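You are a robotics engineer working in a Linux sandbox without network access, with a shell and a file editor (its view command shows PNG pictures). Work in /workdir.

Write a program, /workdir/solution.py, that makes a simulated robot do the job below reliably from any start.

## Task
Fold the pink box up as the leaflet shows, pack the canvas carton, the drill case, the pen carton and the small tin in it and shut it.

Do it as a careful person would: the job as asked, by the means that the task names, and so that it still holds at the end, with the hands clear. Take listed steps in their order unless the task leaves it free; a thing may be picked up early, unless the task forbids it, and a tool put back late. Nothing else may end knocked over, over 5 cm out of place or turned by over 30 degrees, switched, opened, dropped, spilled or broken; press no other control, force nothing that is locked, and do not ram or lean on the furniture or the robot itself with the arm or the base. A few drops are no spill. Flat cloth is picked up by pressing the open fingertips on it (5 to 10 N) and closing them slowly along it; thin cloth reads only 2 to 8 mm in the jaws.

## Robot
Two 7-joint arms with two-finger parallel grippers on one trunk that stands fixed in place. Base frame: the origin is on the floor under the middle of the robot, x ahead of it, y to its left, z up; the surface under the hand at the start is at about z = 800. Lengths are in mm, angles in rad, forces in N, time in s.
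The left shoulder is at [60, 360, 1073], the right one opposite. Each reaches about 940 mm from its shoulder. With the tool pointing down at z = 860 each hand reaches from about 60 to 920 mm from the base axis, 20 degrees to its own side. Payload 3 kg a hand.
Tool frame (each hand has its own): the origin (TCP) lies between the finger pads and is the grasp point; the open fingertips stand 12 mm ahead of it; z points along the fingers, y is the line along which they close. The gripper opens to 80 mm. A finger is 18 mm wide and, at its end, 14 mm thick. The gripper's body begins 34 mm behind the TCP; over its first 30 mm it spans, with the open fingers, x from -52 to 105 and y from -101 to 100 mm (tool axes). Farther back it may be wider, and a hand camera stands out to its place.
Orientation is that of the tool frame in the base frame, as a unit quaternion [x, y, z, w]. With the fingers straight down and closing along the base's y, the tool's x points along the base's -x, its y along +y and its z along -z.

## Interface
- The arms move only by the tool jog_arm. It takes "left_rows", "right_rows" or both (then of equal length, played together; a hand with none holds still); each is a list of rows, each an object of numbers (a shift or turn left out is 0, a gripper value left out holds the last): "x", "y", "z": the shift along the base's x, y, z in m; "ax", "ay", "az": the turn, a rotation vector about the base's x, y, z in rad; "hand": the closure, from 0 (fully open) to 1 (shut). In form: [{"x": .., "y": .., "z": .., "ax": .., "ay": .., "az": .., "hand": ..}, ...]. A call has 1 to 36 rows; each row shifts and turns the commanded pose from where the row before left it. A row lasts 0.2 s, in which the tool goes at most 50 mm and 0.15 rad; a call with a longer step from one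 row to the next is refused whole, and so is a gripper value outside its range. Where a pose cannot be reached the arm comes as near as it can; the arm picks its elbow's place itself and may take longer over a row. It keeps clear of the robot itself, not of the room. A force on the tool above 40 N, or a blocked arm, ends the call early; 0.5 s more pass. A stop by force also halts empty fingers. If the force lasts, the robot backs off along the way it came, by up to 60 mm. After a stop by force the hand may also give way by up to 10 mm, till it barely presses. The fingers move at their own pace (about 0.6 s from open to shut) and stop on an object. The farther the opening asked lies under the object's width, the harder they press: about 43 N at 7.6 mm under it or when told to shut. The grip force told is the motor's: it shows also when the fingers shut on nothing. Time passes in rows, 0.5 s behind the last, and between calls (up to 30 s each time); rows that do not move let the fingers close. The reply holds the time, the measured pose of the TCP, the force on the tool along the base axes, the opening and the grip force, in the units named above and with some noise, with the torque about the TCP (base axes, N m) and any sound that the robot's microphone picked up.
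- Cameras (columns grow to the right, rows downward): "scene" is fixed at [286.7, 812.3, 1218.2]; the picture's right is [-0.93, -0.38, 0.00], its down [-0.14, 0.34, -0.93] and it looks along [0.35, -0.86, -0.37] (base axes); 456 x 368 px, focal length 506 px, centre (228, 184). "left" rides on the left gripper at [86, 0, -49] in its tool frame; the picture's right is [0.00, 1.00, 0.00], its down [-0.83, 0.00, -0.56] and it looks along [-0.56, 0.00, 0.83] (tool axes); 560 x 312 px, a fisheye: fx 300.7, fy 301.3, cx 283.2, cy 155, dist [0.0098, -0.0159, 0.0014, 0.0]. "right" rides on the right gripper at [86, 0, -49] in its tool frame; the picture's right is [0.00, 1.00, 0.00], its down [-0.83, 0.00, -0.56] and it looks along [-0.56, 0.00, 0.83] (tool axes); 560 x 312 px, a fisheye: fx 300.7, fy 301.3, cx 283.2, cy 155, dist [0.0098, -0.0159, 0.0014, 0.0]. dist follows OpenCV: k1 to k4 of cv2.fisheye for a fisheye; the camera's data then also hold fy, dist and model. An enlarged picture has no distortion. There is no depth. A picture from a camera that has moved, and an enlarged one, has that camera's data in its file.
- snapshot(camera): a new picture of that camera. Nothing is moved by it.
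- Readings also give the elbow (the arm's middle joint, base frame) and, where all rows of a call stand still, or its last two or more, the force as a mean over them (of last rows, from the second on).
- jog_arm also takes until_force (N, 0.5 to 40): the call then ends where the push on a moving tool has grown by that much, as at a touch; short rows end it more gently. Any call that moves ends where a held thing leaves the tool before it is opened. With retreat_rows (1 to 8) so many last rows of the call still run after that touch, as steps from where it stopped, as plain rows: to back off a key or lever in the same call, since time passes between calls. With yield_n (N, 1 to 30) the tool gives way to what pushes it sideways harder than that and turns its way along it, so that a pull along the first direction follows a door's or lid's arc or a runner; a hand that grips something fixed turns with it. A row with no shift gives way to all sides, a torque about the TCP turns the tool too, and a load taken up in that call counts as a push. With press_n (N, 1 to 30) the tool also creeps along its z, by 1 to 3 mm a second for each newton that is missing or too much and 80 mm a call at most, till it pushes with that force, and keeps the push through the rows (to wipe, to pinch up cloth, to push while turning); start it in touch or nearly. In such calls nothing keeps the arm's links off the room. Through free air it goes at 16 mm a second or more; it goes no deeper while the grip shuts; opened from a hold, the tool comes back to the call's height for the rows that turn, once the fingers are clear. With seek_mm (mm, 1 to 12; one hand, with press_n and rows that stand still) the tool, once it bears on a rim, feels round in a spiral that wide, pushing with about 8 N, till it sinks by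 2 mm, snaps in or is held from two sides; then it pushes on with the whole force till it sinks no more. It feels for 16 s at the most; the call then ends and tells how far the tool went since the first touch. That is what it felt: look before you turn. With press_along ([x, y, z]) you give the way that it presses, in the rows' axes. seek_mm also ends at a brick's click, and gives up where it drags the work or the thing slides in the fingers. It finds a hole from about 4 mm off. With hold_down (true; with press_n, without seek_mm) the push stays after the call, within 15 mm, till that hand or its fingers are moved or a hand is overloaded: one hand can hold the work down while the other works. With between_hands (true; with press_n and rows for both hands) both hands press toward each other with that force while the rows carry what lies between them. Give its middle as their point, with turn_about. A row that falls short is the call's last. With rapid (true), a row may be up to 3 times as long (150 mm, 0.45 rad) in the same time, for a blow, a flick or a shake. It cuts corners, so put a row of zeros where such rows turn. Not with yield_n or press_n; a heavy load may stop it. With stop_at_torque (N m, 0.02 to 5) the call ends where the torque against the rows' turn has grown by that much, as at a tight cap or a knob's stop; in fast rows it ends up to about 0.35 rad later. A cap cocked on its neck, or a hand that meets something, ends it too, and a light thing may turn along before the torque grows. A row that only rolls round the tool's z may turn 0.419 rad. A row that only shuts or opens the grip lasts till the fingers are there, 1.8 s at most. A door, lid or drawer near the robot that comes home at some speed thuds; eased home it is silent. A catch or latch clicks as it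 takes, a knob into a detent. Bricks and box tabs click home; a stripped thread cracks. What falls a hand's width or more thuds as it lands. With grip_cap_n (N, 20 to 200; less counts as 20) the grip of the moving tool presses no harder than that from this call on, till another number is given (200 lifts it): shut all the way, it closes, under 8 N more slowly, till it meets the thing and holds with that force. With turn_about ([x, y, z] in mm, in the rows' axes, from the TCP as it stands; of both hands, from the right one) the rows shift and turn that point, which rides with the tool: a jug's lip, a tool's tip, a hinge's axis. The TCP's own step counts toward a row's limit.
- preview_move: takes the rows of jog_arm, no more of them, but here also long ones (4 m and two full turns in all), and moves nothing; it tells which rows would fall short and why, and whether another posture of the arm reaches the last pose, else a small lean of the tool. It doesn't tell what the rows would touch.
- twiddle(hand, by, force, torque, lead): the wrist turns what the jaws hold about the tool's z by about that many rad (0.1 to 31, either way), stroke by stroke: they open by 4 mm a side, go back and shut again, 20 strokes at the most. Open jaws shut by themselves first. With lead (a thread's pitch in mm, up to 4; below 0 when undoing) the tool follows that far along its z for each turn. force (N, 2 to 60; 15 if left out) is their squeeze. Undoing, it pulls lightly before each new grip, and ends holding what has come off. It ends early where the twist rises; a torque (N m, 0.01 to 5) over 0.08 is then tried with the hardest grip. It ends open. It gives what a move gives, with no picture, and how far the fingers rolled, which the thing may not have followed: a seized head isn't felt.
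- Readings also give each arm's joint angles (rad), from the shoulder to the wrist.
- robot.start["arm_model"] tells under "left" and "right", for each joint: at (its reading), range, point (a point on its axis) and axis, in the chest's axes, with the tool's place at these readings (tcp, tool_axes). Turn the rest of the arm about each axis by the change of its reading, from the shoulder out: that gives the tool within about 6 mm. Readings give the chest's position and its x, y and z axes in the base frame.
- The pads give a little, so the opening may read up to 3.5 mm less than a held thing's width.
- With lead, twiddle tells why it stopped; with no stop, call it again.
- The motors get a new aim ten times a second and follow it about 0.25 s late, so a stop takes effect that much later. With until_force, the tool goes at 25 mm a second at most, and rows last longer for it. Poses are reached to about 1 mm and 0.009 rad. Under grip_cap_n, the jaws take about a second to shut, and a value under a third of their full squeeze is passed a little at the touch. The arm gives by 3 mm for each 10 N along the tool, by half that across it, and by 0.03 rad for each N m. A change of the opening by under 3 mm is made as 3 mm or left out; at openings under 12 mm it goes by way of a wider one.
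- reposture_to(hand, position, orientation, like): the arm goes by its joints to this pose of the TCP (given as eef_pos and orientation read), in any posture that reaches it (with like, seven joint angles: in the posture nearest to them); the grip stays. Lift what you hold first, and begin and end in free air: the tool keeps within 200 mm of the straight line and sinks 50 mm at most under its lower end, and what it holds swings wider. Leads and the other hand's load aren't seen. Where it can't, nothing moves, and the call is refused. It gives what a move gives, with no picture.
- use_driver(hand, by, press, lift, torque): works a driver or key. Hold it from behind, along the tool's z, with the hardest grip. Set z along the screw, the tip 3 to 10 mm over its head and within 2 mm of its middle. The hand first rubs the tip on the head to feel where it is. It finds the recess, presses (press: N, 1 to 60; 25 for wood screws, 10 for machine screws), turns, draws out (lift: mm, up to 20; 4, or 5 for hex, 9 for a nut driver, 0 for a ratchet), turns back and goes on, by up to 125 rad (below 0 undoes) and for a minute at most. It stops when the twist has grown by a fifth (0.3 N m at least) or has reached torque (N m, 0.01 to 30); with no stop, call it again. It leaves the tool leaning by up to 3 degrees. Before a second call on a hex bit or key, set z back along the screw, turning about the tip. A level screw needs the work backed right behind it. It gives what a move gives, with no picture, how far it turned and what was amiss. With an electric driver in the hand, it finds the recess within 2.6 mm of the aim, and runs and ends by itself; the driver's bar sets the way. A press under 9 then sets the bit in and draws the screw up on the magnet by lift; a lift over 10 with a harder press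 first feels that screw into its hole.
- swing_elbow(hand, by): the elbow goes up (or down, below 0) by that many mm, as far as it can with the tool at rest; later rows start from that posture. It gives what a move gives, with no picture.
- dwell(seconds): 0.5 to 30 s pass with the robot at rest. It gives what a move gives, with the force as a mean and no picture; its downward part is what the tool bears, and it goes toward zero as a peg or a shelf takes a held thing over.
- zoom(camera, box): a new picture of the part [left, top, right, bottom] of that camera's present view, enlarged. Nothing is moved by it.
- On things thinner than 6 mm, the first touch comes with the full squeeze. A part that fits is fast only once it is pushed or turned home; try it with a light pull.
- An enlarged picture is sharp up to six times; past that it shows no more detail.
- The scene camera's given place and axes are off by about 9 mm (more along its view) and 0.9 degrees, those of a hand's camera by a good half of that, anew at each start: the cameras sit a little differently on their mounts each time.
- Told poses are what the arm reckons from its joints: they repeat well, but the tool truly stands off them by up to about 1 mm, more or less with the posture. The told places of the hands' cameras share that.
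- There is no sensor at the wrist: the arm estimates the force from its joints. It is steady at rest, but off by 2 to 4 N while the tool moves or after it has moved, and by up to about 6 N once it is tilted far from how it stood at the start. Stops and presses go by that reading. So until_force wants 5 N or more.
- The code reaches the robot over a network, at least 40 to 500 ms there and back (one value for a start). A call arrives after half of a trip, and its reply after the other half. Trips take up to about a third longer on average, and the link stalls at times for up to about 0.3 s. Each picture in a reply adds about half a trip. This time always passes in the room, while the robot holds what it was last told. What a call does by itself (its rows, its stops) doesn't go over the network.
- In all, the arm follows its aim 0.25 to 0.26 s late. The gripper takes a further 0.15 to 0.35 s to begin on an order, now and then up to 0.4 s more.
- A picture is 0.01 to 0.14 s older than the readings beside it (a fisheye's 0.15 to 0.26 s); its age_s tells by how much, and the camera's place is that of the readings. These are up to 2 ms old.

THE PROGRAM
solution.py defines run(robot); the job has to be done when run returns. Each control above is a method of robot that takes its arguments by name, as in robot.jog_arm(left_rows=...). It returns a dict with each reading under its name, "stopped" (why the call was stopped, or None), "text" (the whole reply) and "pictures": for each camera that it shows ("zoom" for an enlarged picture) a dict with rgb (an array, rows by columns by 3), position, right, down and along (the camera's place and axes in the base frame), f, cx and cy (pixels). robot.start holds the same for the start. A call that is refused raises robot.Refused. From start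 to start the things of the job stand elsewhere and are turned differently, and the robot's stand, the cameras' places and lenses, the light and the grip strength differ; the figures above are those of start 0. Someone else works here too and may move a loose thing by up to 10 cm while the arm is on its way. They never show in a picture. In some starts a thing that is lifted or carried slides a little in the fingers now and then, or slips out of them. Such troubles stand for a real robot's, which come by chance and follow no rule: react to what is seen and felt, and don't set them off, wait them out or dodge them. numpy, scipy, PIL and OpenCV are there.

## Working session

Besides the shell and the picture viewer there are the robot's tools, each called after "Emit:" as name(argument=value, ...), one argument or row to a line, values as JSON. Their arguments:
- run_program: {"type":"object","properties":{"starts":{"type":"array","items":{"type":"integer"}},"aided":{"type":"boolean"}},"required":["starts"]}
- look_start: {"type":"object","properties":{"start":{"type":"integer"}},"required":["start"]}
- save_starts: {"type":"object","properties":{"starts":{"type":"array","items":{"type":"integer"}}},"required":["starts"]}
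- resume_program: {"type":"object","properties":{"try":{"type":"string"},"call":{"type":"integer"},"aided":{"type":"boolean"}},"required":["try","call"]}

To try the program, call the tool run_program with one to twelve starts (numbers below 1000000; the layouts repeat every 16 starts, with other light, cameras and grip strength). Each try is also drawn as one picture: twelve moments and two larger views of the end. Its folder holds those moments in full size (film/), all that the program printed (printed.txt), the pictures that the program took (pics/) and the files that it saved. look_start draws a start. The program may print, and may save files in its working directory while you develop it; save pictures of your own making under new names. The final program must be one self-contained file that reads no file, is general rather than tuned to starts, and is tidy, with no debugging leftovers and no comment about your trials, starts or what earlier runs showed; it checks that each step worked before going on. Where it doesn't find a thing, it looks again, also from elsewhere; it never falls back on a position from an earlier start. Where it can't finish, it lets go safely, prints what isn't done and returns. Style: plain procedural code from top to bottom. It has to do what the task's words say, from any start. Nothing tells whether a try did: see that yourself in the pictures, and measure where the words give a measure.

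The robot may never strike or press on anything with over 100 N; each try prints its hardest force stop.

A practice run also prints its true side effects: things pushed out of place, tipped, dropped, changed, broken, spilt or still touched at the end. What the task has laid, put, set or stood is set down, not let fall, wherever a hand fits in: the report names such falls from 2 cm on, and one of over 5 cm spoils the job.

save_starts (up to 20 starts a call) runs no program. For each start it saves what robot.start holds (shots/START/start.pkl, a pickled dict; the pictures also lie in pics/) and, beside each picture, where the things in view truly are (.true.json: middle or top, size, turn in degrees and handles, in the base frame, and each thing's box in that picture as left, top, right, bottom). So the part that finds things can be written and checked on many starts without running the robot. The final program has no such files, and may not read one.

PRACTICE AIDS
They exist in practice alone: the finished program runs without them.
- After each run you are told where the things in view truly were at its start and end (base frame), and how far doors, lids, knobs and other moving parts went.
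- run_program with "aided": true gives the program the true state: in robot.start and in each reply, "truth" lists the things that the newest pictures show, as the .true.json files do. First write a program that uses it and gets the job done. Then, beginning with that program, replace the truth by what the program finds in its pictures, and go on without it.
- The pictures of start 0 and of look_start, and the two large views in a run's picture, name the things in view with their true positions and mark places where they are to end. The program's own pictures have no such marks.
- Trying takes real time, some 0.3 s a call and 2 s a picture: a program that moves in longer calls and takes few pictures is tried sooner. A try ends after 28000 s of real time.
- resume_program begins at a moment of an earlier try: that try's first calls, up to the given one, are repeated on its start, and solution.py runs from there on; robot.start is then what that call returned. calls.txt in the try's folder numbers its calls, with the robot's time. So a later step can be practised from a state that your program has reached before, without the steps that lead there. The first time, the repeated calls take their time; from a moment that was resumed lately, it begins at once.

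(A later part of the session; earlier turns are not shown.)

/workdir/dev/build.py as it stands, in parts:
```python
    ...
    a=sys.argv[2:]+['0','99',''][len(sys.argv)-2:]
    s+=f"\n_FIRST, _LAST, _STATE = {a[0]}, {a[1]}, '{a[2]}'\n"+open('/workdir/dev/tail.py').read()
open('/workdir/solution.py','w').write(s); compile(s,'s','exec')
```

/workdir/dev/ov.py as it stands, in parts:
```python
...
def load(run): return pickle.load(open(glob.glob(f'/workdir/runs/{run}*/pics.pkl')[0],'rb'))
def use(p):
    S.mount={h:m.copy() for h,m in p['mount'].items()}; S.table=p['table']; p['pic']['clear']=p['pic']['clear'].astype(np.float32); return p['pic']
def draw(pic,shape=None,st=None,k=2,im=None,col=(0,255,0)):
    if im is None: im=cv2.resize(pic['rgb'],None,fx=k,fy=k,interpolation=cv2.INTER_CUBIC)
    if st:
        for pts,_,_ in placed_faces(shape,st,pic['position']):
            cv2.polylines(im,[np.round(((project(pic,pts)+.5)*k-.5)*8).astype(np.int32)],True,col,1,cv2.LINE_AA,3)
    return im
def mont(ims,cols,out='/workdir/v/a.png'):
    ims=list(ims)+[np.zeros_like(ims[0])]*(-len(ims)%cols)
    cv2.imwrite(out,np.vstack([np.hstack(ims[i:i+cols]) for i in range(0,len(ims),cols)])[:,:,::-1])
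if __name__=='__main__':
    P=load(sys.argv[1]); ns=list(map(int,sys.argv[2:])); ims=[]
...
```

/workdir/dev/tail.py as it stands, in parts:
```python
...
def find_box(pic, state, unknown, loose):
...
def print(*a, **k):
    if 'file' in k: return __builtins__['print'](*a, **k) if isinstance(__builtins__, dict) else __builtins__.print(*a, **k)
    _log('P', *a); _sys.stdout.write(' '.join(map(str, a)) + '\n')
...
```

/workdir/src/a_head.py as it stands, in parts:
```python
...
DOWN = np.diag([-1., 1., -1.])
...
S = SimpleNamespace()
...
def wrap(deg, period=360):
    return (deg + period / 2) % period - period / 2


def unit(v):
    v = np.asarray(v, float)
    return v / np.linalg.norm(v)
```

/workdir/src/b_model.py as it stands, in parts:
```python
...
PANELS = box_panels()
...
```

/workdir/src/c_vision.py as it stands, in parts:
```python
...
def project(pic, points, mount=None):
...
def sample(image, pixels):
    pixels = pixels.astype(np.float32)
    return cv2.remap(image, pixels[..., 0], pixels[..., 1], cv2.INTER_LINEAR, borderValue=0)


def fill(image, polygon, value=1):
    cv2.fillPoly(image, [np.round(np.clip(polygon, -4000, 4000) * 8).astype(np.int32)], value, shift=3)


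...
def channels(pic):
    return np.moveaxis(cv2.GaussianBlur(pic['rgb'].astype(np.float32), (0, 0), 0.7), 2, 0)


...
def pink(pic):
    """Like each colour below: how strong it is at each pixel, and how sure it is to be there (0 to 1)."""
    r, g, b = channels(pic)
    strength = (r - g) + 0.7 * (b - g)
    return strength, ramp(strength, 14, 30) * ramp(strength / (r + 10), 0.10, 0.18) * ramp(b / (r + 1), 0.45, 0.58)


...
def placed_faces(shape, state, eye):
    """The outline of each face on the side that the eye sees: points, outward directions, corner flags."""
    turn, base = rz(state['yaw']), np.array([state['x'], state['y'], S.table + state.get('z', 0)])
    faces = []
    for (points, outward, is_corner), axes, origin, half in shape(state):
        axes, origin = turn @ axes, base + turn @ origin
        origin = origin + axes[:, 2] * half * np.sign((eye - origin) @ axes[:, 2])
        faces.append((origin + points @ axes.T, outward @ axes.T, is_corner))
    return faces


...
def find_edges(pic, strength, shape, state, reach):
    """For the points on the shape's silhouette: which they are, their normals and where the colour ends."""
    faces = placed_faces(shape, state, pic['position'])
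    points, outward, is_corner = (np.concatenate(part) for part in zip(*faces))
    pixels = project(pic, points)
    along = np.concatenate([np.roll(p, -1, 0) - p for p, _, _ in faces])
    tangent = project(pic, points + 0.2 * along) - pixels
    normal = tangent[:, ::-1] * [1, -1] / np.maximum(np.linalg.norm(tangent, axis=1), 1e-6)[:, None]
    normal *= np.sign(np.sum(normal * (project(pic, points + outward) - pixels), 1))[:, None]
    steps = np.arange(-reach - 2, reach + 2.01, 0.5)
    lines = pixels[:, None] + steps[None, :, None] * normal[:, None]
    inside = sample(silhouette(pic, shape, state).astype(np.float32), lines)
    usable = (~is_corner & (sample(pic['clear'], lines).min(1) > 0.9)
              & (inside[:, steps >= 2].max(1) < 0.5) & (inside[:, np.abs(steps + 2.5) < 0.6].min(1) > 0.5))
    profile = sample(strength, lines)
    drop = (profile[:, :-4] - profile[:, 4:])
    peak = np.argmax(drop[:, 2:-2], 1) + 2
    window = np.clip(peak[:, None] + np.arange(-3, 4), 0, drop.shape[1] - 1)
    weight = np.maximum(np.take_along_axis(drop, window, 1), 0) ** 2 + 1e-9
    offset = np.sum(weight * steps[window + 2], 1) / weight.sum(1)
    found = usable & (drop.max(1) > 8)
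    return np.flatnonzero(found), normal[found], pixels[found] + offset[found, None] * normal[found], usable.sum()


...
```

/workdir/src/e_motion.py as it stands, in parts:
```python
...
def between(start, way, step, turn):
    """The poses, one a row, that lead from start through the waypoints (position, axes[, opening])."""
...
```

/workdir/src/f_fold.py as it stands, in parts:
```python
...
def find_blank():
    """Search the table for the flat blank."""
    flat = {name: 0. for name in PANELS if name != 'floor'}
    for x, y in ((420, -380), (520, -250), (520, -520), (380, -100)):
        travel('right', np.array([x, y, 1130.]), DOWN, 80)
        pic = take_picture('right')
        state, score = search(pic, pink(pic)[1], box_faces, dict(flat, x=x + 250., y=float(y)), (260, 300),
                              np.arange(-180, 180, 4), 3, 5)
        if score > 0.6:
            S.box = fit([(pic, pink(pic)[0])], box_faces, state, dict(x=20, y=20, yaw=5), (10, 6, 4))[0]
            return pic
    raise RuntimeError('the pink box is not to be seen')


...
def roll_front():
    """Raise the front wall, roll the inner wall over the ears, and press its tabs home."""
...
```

View /workdir/v/a.png

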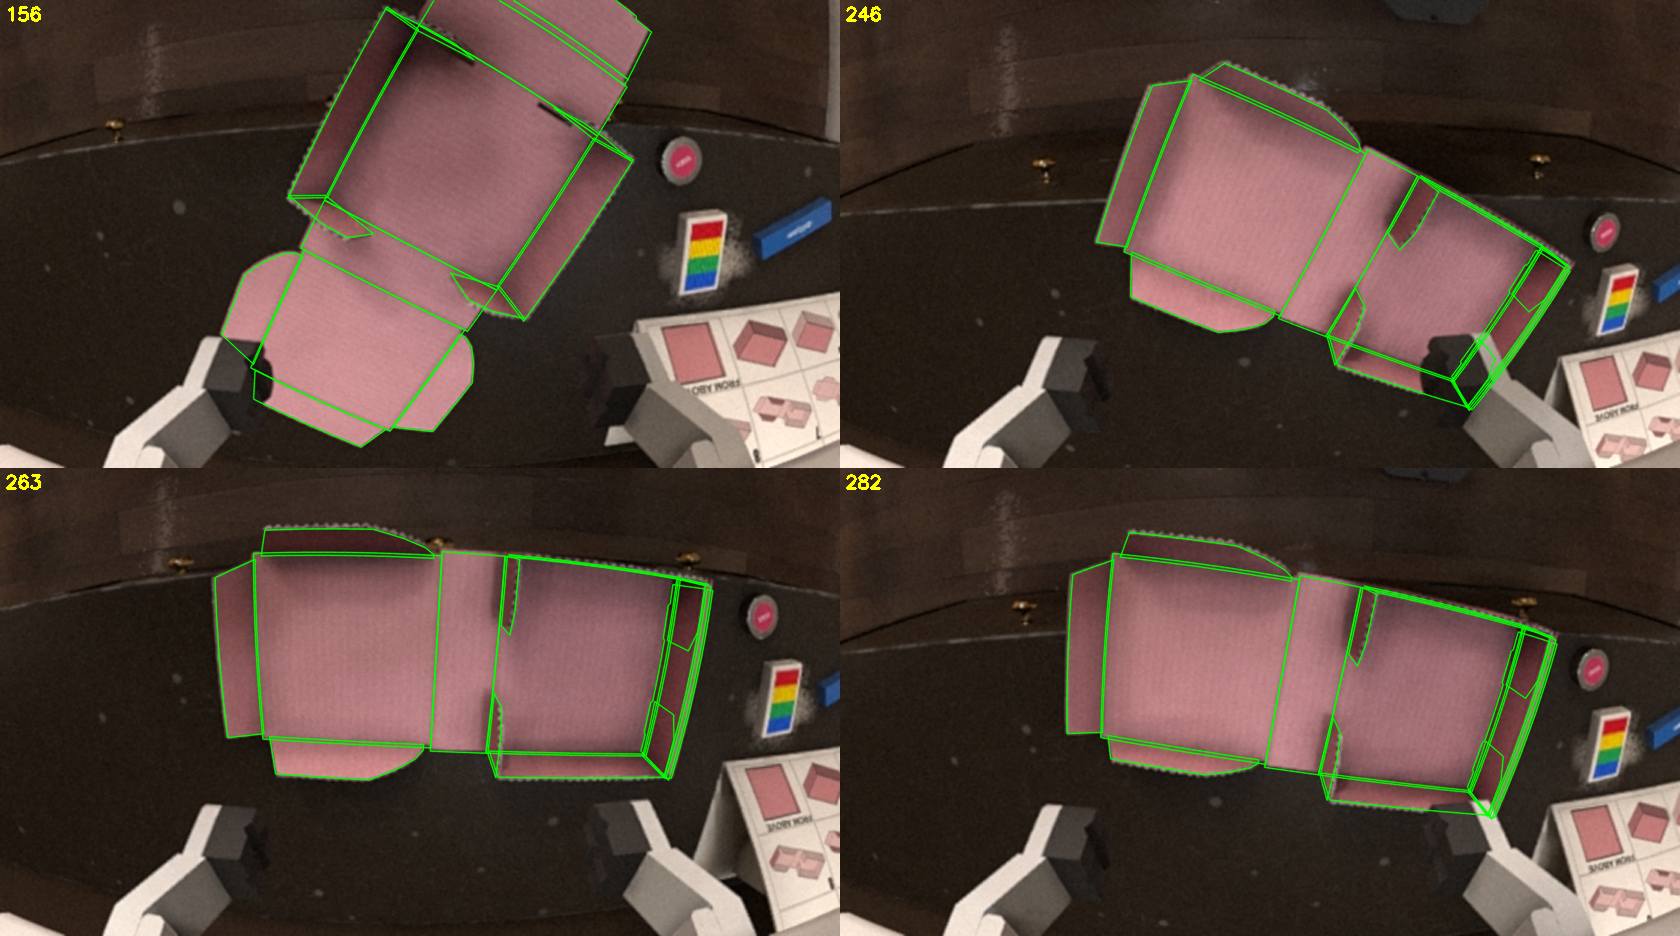

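```bash
cd /workdir && cat > dev/evalbox.py <<'E'
import sys; sys.path.insert(0,'/workdir/dev')
import ov
from ov import *
from multiprocessing import Pool
cv2.setNumThreads(1)
def one(p):
    pic=ov.use(p); st,share=ov.find_box(pic,*p['args']); t=p['truth'].get('pink box')
    ang=[st[n]-p['truth'][n]['now'] for n in p['args'][1] if n in p['truth']]
    return (st['x']-t['centre'][0],st['y']-t['centre'][1],wrap(st['yaw']-t['yaw']-180),share,max(np.abs(ang),default=0),st['swell'])
def cases(runs): return [dict(p,run=r) for r in runs for p in load(r) if 'args' in p and p['truth'].get('pink box') and max(p['args'][0][n] for n in PANELS if n!='floor')>10]
def report(name,P,show=False):
    with Pool(8) as pool: R=np.array(pool.map(one,P))
    print(name,'rms',np.sqrt((R[:,:3]**2).mean(0)).round(2),'max',np.abs(R[:,:3]).max(0).round(1),'share',R[:,3].mean().round(2),R[:,3].min().round(2),'ang',R[:,4].mean().round(1),R[:,4].max().round(1),'swell',R[:,5].mean().round(2))
    if show:
        for p,r in zip(P,R): print(p['run'],p['n'],p['pic']['hand'],r.round(1))
if __name__=='__main__': report('now',cases(sys.argv[1:]),True)
E
cat > /tmp/t.py <<'E'
import sys; sys.path.insert(0,'/workdir/dev')
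from evalbox import *
P=cases(['044','045','046']); print(len(P))
report('base',P)
old=ov.pink
for c in (30,60,120):
    def pk(pic,c=c):
        s,sure=old(pic); r=ov.channels(pic)[0]; return s*(150+c)/(r+c),sure
    ov.pink=pk; report(f'norm{c}',P)
for c in (30,45):
    def pk(pic,c=c):
        s,sure=old(pic); return 1.5*c*np.tanh(s/c),sure
    ov.pink=pk; report(f'tanh{c}',P)
E
nproc; time python /tmp/t.py
```

```text
2
30
base rms [8.5  8.6  1.03] max [27.5 41.6  3.9] share 0.82 0.26 ang 2.2 43.5 swell 0.57
norm30 rms [8.92 8.36 0.93] max [28.1 41.6  3.2] share 0.76 0.3 ang 4.2 42.6 swell 1.63
norm60 rms [8.67 8.39 0.93] max [28.  41.6  3.3] share 0.78 0.27 ang 3.9 42.4 swell 1.45
norm120 rms [8.77 8.44 0.99] max [27.9 41.5  3.4] share 0.8 0.29 ang 3.8 42.7 swell 1.22
tanh30 rms [8.71 9.25 1.12] max [27.8 44.1  4.3] share 0.83 0.24 ang 2.3 45.5 swell 1.36
tanh45 rms [8.55 8.97 1.08] max [27.7 43.1  4.1] share 0.84 0.21 ang 2.3 44.5 swell 1.05
real	0m12.695s
user	0m23.764s
sys	0m1.010s
```

```bash
cd /workdir && python dev/evalbox.py 044 045 046
```

```text
now rms [8.5  8.6  1.03] max [27.5 41.6  3.9] share 0.82 0.26 ang 2.2 43.5 swell 0.57
044 81 right [-0.2  0.8 -0.4  1.   1.   0.6]
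044 92 right [ 0.7 -0.1  0.5  1.   0.8  0.7]
044 101 right [ 1.1 -0.7 -0.1  1.   1.8  0.6]
044 112 left [ 0.2  1.1 -0.4  0.9  1.1  0.5]
044 118 left [-0.7 -0.3 -0.2  1.   0.2  1. ]
044 129 right [ 0.2  1.1 -0.4  1.   1.2  0.9]
044 165 left [-27.5  41.6  -0.2   0.4  43.5   0.9]
044 175 right [ 24.4 -15.3  -3.4   0.3   0.    1.3]
044 182 right [27.  -0.6 -0.3  0.3  0.   0.6]
044 189 right [  4.9 -15.2  -3.9   0.3   0.    1.4]
045 96 right [ 0.6 -0.1  0.3  1.   1.1  0.7]
045 107 right [-1.9 -0.8  0.4  1.   0.5  0.5]
045 116 right [-0.2 -1.8  0.2  0.9  1.6  0.6]
045 127 left [ 2.7  0.4 -0.2  0.9  1.5  0.8]
045 133 left [ 0.9 -0.8  0.4  1.   0.3  0.5]
045 144 right [-0.5 -0.3  0.4  1.   1.1  0.9]
045 156 right [ 1.1  1.6 -0.2  0.8  0.   0.2]
046 156 right [ 1.4  1.7 -0.2  0.8  0.   0.2]
046 196 right [ 0.6 -1.3  0.8  0.9  4.9  0.7]
046 205 right [-0.1 -0.5  0.1  0.9  0.   0.5]
046 216 right [-0.1  0.1  0.1  0.9  0.3  0.6]
046 227 right [-0.1 -1.   0.2  0.9  0.4  0.6]
046 235 right [-1.2 -0.2  0.2  0.8  0.   0.5]
046 246 right [ 3.1 -0.7 -0.2  0.6  1.5  0.1]
046 254 right [-0.5 -0.5  0.5  0.9  0.   0.4]
046 263 right [ 3.  -0.6 -0.3  0.8  0.8  0.2]
046 272 right [3.1 0.1 0.1 0.8 0.1 0. ]
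046 282 right [ 4.  -1.9 -1.   0.7  0.9 -0.2]
046 291 right [-1.7 -0.8  1.1  0.9  0.9  0.2]
046 300 right [-0.9 -0.2  0.2  0.9  1.9  0.6]
```

```bash
cd /workdir && cat > /tmp/t.py <<'E'
import sys,inspect; sys.path.insert(0,'/workdir/dev')
from evalbox import *
P=[p for p in cases(['044','045','046']) if not(p['run']=='044' and p['n']>160)]; print(len(P))
report('base',P)
src=ov.src
def variant(*subs):
    s=src
    for a,b in subs:
        assert a in s,a; s=s.replace(a,b)
    exec(s,vars(ov))
def outer(frac): return ("    peak = np.argmax(drop[:, 2:-2], 1) + 2\n", f"""    middle = drop[:, 2:-2]
    is_peak = (middle >= drop[:, 1:-3]) & (middle >= drop[:, 3:-1]) & (middle > np.maximum(8, {frac} * middle.max(1))[:, None])
    peak = np.argmax(is_peak * np.arange(1, middle.shape[1] + 1), 1) + 2
"""),("found = usable & (drop.max(1) > 8)","found = usable & is_peak.any(1)")
both=("""        origin = origin + axes[:, 2] * half * np.sign((eye - origin) @ axes[:, 2])
        faces.append((origin + points @ axes.T, outward @ axes.T, is_corner))
""","""        normal, rim = axes[:, 2] * np.sign((eye - origin) @ axes[:, 2]), outward @ axes.T
        points = origin + points @ axes.T
        sight = eye - points
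        cut_shows = np.sum(sight * rim, 1) > 0
        faces.append((points + np.outer(np.where(cut_shows, 1 - 2 * KK, 1), normal * half), rim, is_corner))
""")
for f in (0.15,0.3,0.5):
    variant(*outer(f)); report(f'outer{f}',P)
for k in (0.5,1):
    ov.KK=k; variant(both); report(f'both{k}',P)
    for f in (0.15,0.3):
        variant(both,*outer(f)); report(f'both{k} outer{f}',P)
E
python /tmp/t.py
```

```text
26
base rms [1.62 0.93 0.43] max [4.  1.9 1.1] share 0.89 0.64 ang 0.9 4.9 swell 0.49
outer0.15 rms [1.3  0.74 0.41] max [3.2 1.8 1.1] share 0.91 0.75 ang 0.9 4.8 swell 0.58
outer0.3 rms [1.3  0.74 0.41] max [3.2 1.8 1.1] share 0.91 0.75 ang 0.9 4.8 swell 0.58
outer0.5 rms [1.3  0.74 0.41] max [3.2 1.8 1.1] share 0.91 0.75 ang 0.9 4.8 swell 0.58
both0.5 rms [1.42 0.93 0.4 ] max [3.4 2.1 0.9] share 0.89 0.67 ang 2.4 7.0 swell 0.34
both0.5 outer0.15 rms [1.26 0.74 0.41] max [3.  1.9 0.9] share 0.91 0.75 ang 2.6 7.1 swell 0.42
both0.5 outer0.3 rms [1.26 0.74 0.41] max [3.  1.9 0.9] share 0.91 0.75 ang 2.6 7.1 swell 0.42
both1 rms [1.58 1.1  0.46] max [3.7 3.3 1.2] share 0.89 0.7 ang 4.5 13.3 swell 0.08
both1 outer0.15 rms [1.35 0.8  0.46] max [2.6 1.9 1.2] share 0.9 0.7 ang 4.9 17.0 swell 0.2
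both1 outer0.3 rms [1.35 0.8  0.46] max [2.6 1.9 1.2] share 0.9 0.7 ang 4.9 17.0 swell 0.2
```

```bash
cd /workdir && cat >> /tmp/t.py <<'E'
variant(*outer(0.3)); report('o',P,True)
import numpy as np
ims=[]
for p in P:
    if (p['run'],p['n']) in (('046',282),('046',263)):
        pic=ov.use(p); st,_=ov.find_box(pic,*p['args']); im=ov.draw(pic,k=4); 
        idx,nr,seen,_=ov.find_edges(pic,ov.pink(pic)[0],ov.box_faces,st,3)
        t=p['truth']; tr=dict(st,x=t['pink box']['centre'][0],y=t['pink box']['centre'][1],yaw=t['pink box']['yaw']-180,**{n:t[n]['now'] for n in PANELS if n in t})
        im=ov.draw(pic,ov.box_faces,tr,4,im)
        for q in seen: cv2.circle(im,tuple(np.round((q+.5)*4-.5).astype(int)),2,(255,255,0),-1)
        ims.append(im[100:950,500:2000])
mont(ims[-1:],1)
E
sed -i '/^for f in (0.15,0.3,0.5)/,/report(f.both{k} outer/d' /tmp/t.py; python /tmp/t.py | tail -15
```

```text
045 144 right [-0.5 -0.3  0.4  1.   1.1  0.9]
045 156 right [ 0.1 -0.5  0.   0.7  0.   0.7]
046 156 right [ 0.2 -0.2 -0.   0.8  0.   0.7]
046 196 right [ 0.6 -1.2  0.8  0.9  4.8  0.7]
046 205 right [-0.1 -0.5  0.1  0.9  0.   0.5]
046 216 right [-0.1  0.1  0.1  0.9  0.4  0.6]
046 227 right [-0.1 -1.   0.2  0.9  0.4  0.6]
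046 235 right [-1.3 -0.1  0.2  0.9  0.   0.5]
046 246 right [-1.8  0.6  0.9  0.9  1.   0.6]
046 254 right [-0.3 -0.5  0.4  0.9  0.   0.4]
046 263 right [ 3.1 -0.7 -0.3  0.8  0.7  0.2]
046 272 right [3.2 0.1 0.1 0.8 0.3 0. ]
046 282 right [-0.9 -0.9  0.1  0.9  1.2  0.5]
046 291 right [-1.7 -0.8  1.1  0.9  0.9  0.2]
046 300 right [-0.8 -0.2  0.2  0.9  1.9  0.6]
```

View /workdir/v/a.png

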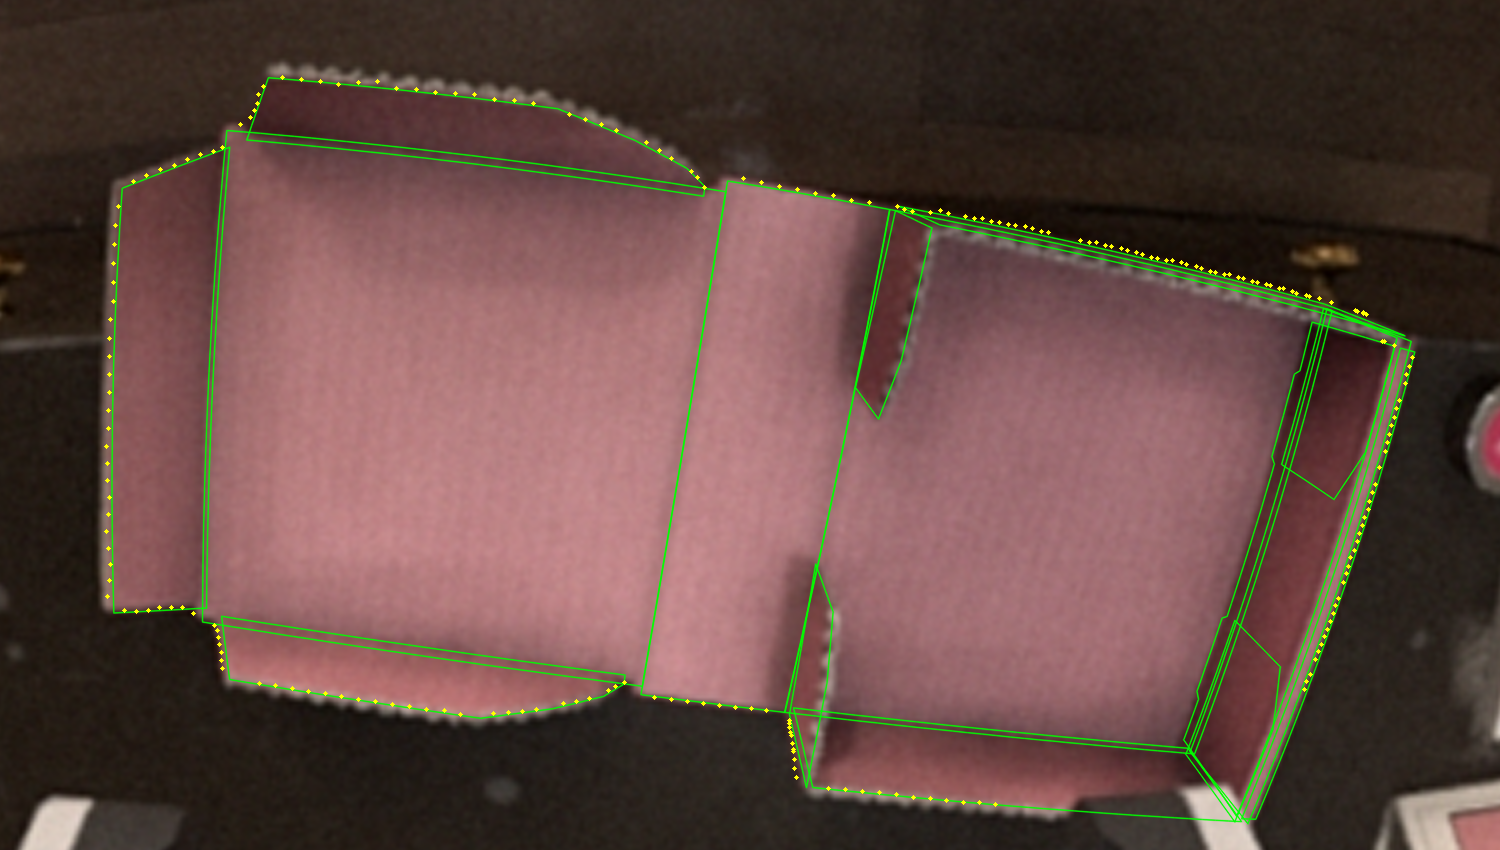

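```bash
cd /workdir && sed -i '/^variant(\*outer(0.3))/,$d' /tmp/t.py && cat >> /tmp/t.py <<'E'
def graze(c): return [("    profile = sample(strength, lines)\n", f"""    edge_on = np.zeros(strength.shape, np.uint8)
    for corners, rim, _ in faces:
        facing = unit(np.cross(corners[1] - corners[0], rim[0]))
        if abs(facing @ unit(corners.mean(0) - pic['position'])) < {c} and len(corners) > 30:
            fill(edge_on, project(pic, corners))
    usable &= sample(cv2.dilate(edge_on, np.ones((3, 3), np.uint8)).astype(np.float32), pixels[:, None])[:, 0] < 0.1
    profile = sample(strength, lines)
""")]
for c in (0.08,0.12,0.16,0.22):
    variant(*graze(c)); report(f'graze{c}',P)
    variant(*graze(c),*outer(0.3)); report(f'graze{c} outer',P,c==0.12)
E
python /tmp/t.py
```

```text
26
base rms [1.62 0.93 0.43] max [4.  1.9 1.1] share 0.89 0.64 ang 0.9 4.9 swell 0.49
graze0.08 rms [0.93 0.84 0.4 ] max [2.7 1.8 0.8] share 0.93 0.81 ang 0.9 5.1 swell 0.55
graze0.08 outer rms [0.88 0.74 0.4 ] max [2.7 1.8 0.8] share 0.93 0.78 ang 0.9 5.1 swell 0.59
graze0.12 rms [0.93 0.84 0.39] max [2.7 1.8 0.8] share 0.93 0.79 ang 0.9 5.1 swell 0.55
graze0.12 outer rms [0.88 0.73 0.39] max [2.7 1.8 0.8] share 0.93 0.78 ang 0.9 5.1 swell 0.59
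044 81 right [-0.2  0.8 -0.4  1.   1.   0.6]
044 92 right [ 0.6 -0.1  0.5  1.   0.8  0.7]
044 101 right [ 1.1 -0.7 -0.1  1.   1.8  0.6]
044 112 left [ 0.2  1.1 -0.4  0.9  1.1  0.5]
044 118 left [-0.7 -0.3 -0.2  1.   0.2  1. ]
044 129 right [ 0.2  1.1 -0.4  1.   1.1  0.9]
045 96 right [ 0.6 -0.1  0.3  1.   1.   0.7]
045 107 right [-1.9 -0.8  0.4  1.   0.5  0.5]
045 116 right [-0.2 -1.8  0.2  0.9  1.7  0.7]
045 127 left [ 2.7  0.4 -0.2  0.9  1.5  0.8]
045 133 left [ 1.  -0.8  0.4  1.   0.2  0.5]
045 144 right [-0.5 -0.3  0.4  1.   1.1  0.9]
045 156 right [-0.2 -0.3  0.   0.8  0.   0.7]
046 156 right [-0.  -0.1 -0.   0.8  0.   0.7]
046 196 right [ 0.7 -1.1  0.8  1.   5.1  0.7]
046 205 right [-0.1 -0.5  0.1  0.9  0.   0.5]
046 216 right [-0.1  0.1  0.1  0.9  0.4  0.6]
046 227 right [-0.1 -1.   0.2  0.9  0.4  0.6]
046 235 right [-0.8 -0.4  0.1  0.9  0.   0.4]
046 246 right [-1.2  0.5  0.7  1.   0.6  0.5]
046 254 right [ 0.1 -0.6  0.3  0.9  0.   0.3]
046 263 right [-0.3 -0.6  0.3  0.9  0.2  0.4]
046 272 right [0.  0.3 0.7 0.9 0.4 0.3]
046 282 right [ 0.1 -1.1 -0.2  0.9  0.8  0.3]
046 291 right [-1.5 -0.5  0.8  0.9  0.7  0.4]
046 300 right [-0.8 -0.2  0.2  0.9  1.9  0.6]
graze0.16 rms [0.88 0.84 0.38] max [2.7 1.8 0.8] share 0.94 0.79 ang 0.9 5.1 swell 0.54
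graze0.16 outer rms [0.82 0.72 0.37] max [2.7 1.8 0.8] share 0.93 0.78 ang 0.9 5.1 swell 0.58
graze0.22 rms [0.88 0.87 0.38] max [2.6 1.8 0.8] share 0.94 0.79 ang 0.9 5.1 swell 0.52
graze0.22 outer rms [0.81 0.76 0.37] max [2.6 1.8 0.8] share 0.94 0.78 ang 0.9 5.1 swell 0.56
```

```bash
cd /workdir && sed -n '/^== 0/,/^== 2/p' runs/045*/log.txt | sed -E 's/ J \[[^]]*\]//g; s/stops so far.*//' | grep -E "^[@iPS=]|stopped" | cut -c1-200; python dev/ov.py 045 $(sed -n '/^== 1/,/^== 2/p' runs/045*/log.txt | grep "^@" | cut -d' ' -f2)
```

```text
== 0 look round call 0
! 5 feel_table<calibrate_right  r [30.6  0.8 15.5] F [ 1.2 -0.3  0.6] w 0.0 stopped in row 8 (right hand): the force on the tool changed by as much as was asked; the commanded pose now lies on the row
i 16 r drill case 604,-20,5 s 0.88 err 0.3,-1.1,0 z 810.0 tilt 0
i 16 r small tin 509,-64,-0 s 0.60 err 0.9,-1.4,57 z 809.0 tilt 0
i 16 r pen carton 578,125,112 s 0.88 err 0.2,-1.2,0 z 809.0 tilt 0
i 16 r canvas carton 578,304,14 s 0.67 err 0.1,1.4,0 z 810.0 tilt 0
S table 800.0 edge 479 leaflet [684.9 -80. ] lane -270 [-2.2  5.3 -8.2 -0.9  0.2  0.6]
== 1 lay the blank at the table's edge call 16
@ 18 r box 669.4,-291.3,-5.4 cov 1.00 err 0.4,-0.3,0.6
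@ 25 r box 663.1,-352.8,-5.5 cov 1.00 err 0.1,0.2,0.5
@ 32 r box 619.8,-340.4,13.4 cov 1.00 err -0.2,-0.4,0.4
@ 39 r box 576.1,-330.9,32.1 cov 1.00 err 0.1,0.1,0.1
@ 46 r box 539.3,-334.7,46.4 cov 1.00 err 0.3,-0.7,0.4
@ 53 r box 500.1,-351.0,64.7 cov 0.99 err 2.1,-2.0,-0.3
P drag the blank: stopped in row 4 (right hand): the force on the tool passed its limit at 40 N (the readings are from after the stop); the commanded pose is now the measured one
@ 61 r box 494.2,-335.0,70.6 cov 1.00 err 0.2,-1.0,0.6
@ 68 r box 482.0,-279.7,89.7 cov 1.00 err -0.0,-0.7,-0.3
@ 75 r box 482.9,-269.9,89.7 cov 0.99 err 0.9,-0.9,-0.3
== 2 calibrate the left hand's camera call 75
```

View /workdir/v/a.png

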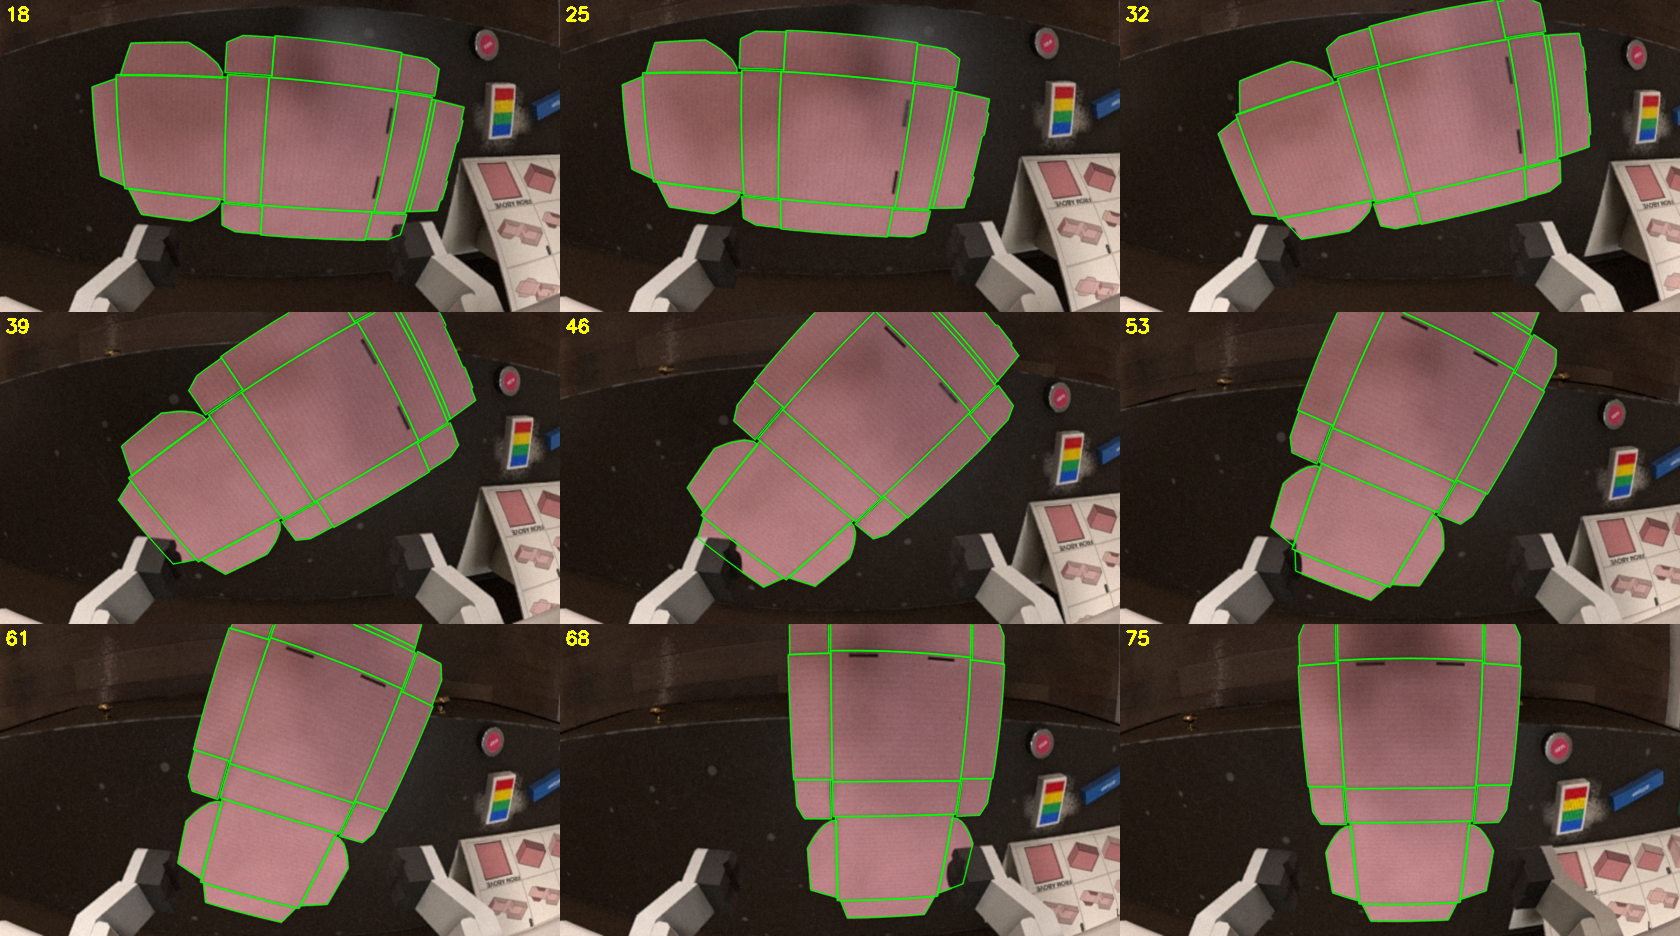

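```bash
cd /workdir && python - <<'E'
import sys; sys.path.insert(0,'dev')
from ov import *
for r in ('045','046'):
    print(r,[(p['n'],p['truth']['small tin']['centre'][:2]) for p in load(r) if 'small tin' in p['truth']])
E
grep -E "^! (5[4-9]|6[0-6]) " runs/045*/log.txt | sed -E 's/stops so far.*//' | cut -c1-170; grep -E "^! (10[89]|11[0-9]|12[0-6]) " runs/045*/log.txt | sed -E 's/stops so far.*//; s/ J \[[^]]*\]//g' | cut -c1-170
```

```text
045 [(3, [508.0, -63.0]), (8, [508.0, -63.0]), (10, [508.0, -63.0]), (12, [508.0, -63.0]), (14, [508.0, -63.0]), (16, [508.0, -63.0]), (18, [508.0, -63.0]), (25, [508.0, -63.0]), (32, [508.0, -63.0]), (39, [508.0, -63.0]), (46, [508.0, -63.0]), (53, [508.0, -63.0]), (61, [508.0, -63.0]), (68, [508.0, -63.0]), (75, [508.0, -63.0]), (77, [508.0, -63.0]), (80, [508.0, -63.0]), (82, [508.0, -63.0]), (85, [508.0, -63.0]), (96, [508.0, -63.0]), (107, [508.0, -63.0]), (116, [508.0, -63.0]), (127, [508.0, -63.0]), (133, [508.0, -63.0]), (144, [508.0, -63.0]), (156, [508.0, -63.0])]
046 [(156, [508.0, -63.0]), (196, [512.0, -75.0]), (205, [512.0, -75.0]), (216, [512.0, -75.0]), (227, [512.0, -75.0]), (235, [512.0, -75.0]), (246, [512.0, -75.0]), (254, [512.0, -75.0]), (263, [512.0, -75.0]), (272, [512.0, -75.0]), (282, [512.0, -75.0]), (291, [512.0, -75.0]), (300, [512.0, -75.0])]
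! 57 drag_blank<lay_blank  r [ -59.6 -109.7   15.4] F [ 1.   1.1 -0.7] w 80.0 J [-0.24 0.39 0.06 2.31 -0.06 0.44 -1.38] 
! 58 back_off<lay_blank  r [ -59.6 -109.7   15.4] F [ 0.8  1.  -1.5] w 80.0 J [-0.24 0.39 0.06 2.31 -0.05 0.44 -1.38] 
! 59 back_off<lay_blank  r [ -59.2 -109.9  125.3] F [ 2.4 -0.1  0.2] w 79.7 J [-0.25 0.14 0.08 2.31 -0.02 0.69 -1.41] 
! 60 travel<look_at  r [-26.   -6.5 309.2] F [ 0.6 -0.8  0. ] w 79.7 J [-0.19 -0.21 0.15 2.16 0.02 1.44 -0.06] 
! 62 travel<approach  r [ -85.4 -114.8   54.7] F [1.  0.8 1.1] w 79.7 J [-0.27 0.29 0.09 2.32 -0.05 0.52 -1.38] 
! 63 drag_blank<lay_blank  r [ -85.6 -114.5   17.8] F [1.  0.1 0.4] w 79.7 J [-0.27 0.38 0.08 2.31 -0.07 0.45 -1.36] 
! 64 drag_blank<lay_blank  r [ -85.5 -115.2   15.2] F [-5.4  2.6 22.4] w 79.7 J [-0.26 0.39 0.08 2.31 -0.07 0.44 -1.36] 
! 65 drag_blank<lay_blank  r [  11.2 -106.2   14.8] F [-2.1 -8.  21. ] w 80.0 J [-0.19 0.43 0.18 2.25 -0.16 0.47 -1.52] 
! 66 drag_blank<lay_blank  r [  12.8 -102.7   45.5] F [ 1.3 -1.  -0.2] w 79.7 J [-0.21 0.35 0.21 2.27 -0.13 0.53 -1.54] 
! 108 travel<approach  l [127.4  -9.4 134.8] F [-2.4  0.  -1.2] w 49.9 
! 109 hold_wall<push_ear  l [108.8 -10.4  43.8] F [-1.2  0.7 -0.8] w 49.9 
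! 110 hold_wall<push_ear  l [108.7  -9.7  43.8] F [-3.2 -0.9  0.2] w 2.9 
! 111 travel<approach  r [-139.7  124.1  121.4] F [1.7 0.9 0.6] w 0.0 
! 112 push_ear<fold_ears  r [-139.8  123.    41.4] F [0.5 1.1 0.1] w 0.0 
! 113 push_ear<fold_ears  r [-93.   40.5  41.6] F [0.1 0.5 0.5] w 0.0 
! 114 push_ear<fold_ears  r [-78.5 115.8 130.2] F [ 2.1 -0.4  0.4] w 0.0 
! 115 travel<look_at  r [-152.1   82.8  232.9] F [ 1.8 -0.1 -0.3] w 80.0 
! 117 travel<approach  r [-130.7   -1.2  133.8] F [1.6 0.3 0. ] w 49.9 
! 118 hold_wall<push_ear  r [-112.1   -1.4   43. ] F [ 1.8 -1.1  0.2] w 49.9 
! 119 hold_wall<push_ear  r [-110.8   -1.4   44. ] F [1.5 1.7 2. ] w 2.9 
! 120 release_wall<push_ear  l [112.   -7.3  43.8] F [-2.6 -0.9 -1.9] w 39.7 
! 121 release_wall<push_ear  l [128.9  -7.9 130.4] F [-3.2 -0.1 -0.1] w 39.7 
! 122 travel<approach  l [137.  125.9 122.5] F [-2.6  0.5 -0.9] w 0.0 
! 123 push_ear<fold_ears  l [136.8 125.4  42.7] F [-1.5  1.5 -1.4] w 0.0 
! 124 push_ear<fold_ears  l [89.7 42.  42.5] F [-2.7  0.8  1.7] w 0.0 
! 125 push_ear<fold_ears  l [ 75.4 117.  129.8] F [-2.   0.8 -1.1] w 0.0 
! 126 travel<look_at  l [149.   83.9 233.7] F [-1.4  0.3 -1.4] w 79.4 
```

```bash
cd /workdir && cat > /tmp/sw.py <<'E'
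import sys; sys.path.insert(0,'/workdir/dev')
import ov
from ov import *
S.box=dict(x=0,y=0,yaw=0,**{n:70 for n in PANELS}); S.table=0; S.clicks=0
poses=[]
def mv(ways,**k):
    if 'left' in ways:
        ps=between(S.aim['left'],ways['left'],10,.05); poses.extend(ps); S.aim['left']=ps[-1][:2]
S.aim={'left':(np.array([100,220,200.]),DOWN)}
ov.move=mv; ov.hold_wall=lambda *a:0; ov.shift=lambda *a,**k:0; ov.press_tabs_home=lambda:0
def ap(h,p,R,*w): S.aim[h]=p,R
ov.approach=ap
ov.roll_front()
np.set_printoptions(precision=0,suppress=True)
body=np.array([(x,y,z) for x in (-32,32) for y in (-102,102) for z in (-34,-90)]+[(x,y,z) for x in(105,) for y in (-45,45) for z in (-34,-70)])
for i,(p,R,*w) in enumerate(poses):
    P=p+body@R.T; k=P[:,2].argmin()
    if i%2==0 and P[k,2]<35: print(i,p,'low',P[k],body[k],'next',P[np.argsort(P[:,2])[1]])
E
python /tmp/sw.py
```

```text
4 [105. 219.  55.] low [160. 321.  25.] [105  45 -34] next [212. 245.  38.]
6 [105. 219.  35.] low [160. 321.   5.] [105  45 -34] next [212. 245.  18.]
8 [105. 219.  15.] low [160. 321. -15.] [105  45 -34] next [212. 245.  -2.]
10 [105. 217.  -3.] low [160. 318. -33.] [105  45 -34] next [212. 242. -20.]
12 [105. 214. -21.] low [160. 315. -51.] [105  45 -34] next [212. 240. -38.]
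14 [105. 203. -30.] low [160. 304. -60.] [105  45 -34] next [212. 229. -47.]
16 [105. 191. -21.] low [160. 292. -52.] [105  45 -34] next [212. 217. -40.]
18 [105. 186.  -4.] low [160. 287. -36.] [105  45 -34] next [212. 211. -25.]
20 [104. 181.  11.] low [159. 281. -23.] [105  45 -34] next [211. 204. -15.]
22 [103. 174.  24.] low [158. 273. -14.] [105  45 -34] next [209. 196.  -9.]
24 [103. 164.  35.] low [156. 262.  -7.] [105  45 -34] next [206. 184.  -4.]
26 [102. 152.  45.] low [202. 171.  -1.] [ 32 102 -34] next [154. 249.  -0.]
28 [101. 139.  53.] low [199. 156.   2.] [ 32 102 -34] next [151. 236.   5.]
30 [ 99. 125.  58.] low [195. 141.   2.] [ 32 102 -34] next [149. 221.   7.]
32 [ 99. 113.  62.] low [195. 128.   5.] [ 32 102 -34] next [151. 209.  14.]
34 [ 99. 106.  64.] low [197. 118.  11.] [ 32 102 -34] next [157. 201.  23.]
36 [99. 98. 67.] low [198. 108.  16.] [ 32 102 -34] next [193.  47.  33.]
38 [99. 90. 69.] low [200.  98.  22.] [ 32 102 -34] next [190.  36.  35.]
40 [91. 84. 71.] low [192.  90.  24.] [ 32 102 -34] next [181.  28.  35.]
42 [74. 78. 72.] low [175.  85.  24.] [ 32 102 -34] next [164.  23.  35.]
44 [74. 62. 70.] low [176.  67.  23.] [ 32 102 -34] next [162.   5.  30.]
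46 [74. 50. 68.] low [177.  52.  24.] [ 32 102 -34] next [160. -10.  28.]
48 [73. 40. 65.] low [179.  39.  28.] [ 32 102 -34] next [160. -22.  29.]
50 [73. 36. 61.] low [160. -27.  31.] [-32 102 -34] next [181.  34.  31.]
52 [72. 38. 56.] low [161. -26.  35.] [-32 102 -34] next [182.  34.  35.]
```

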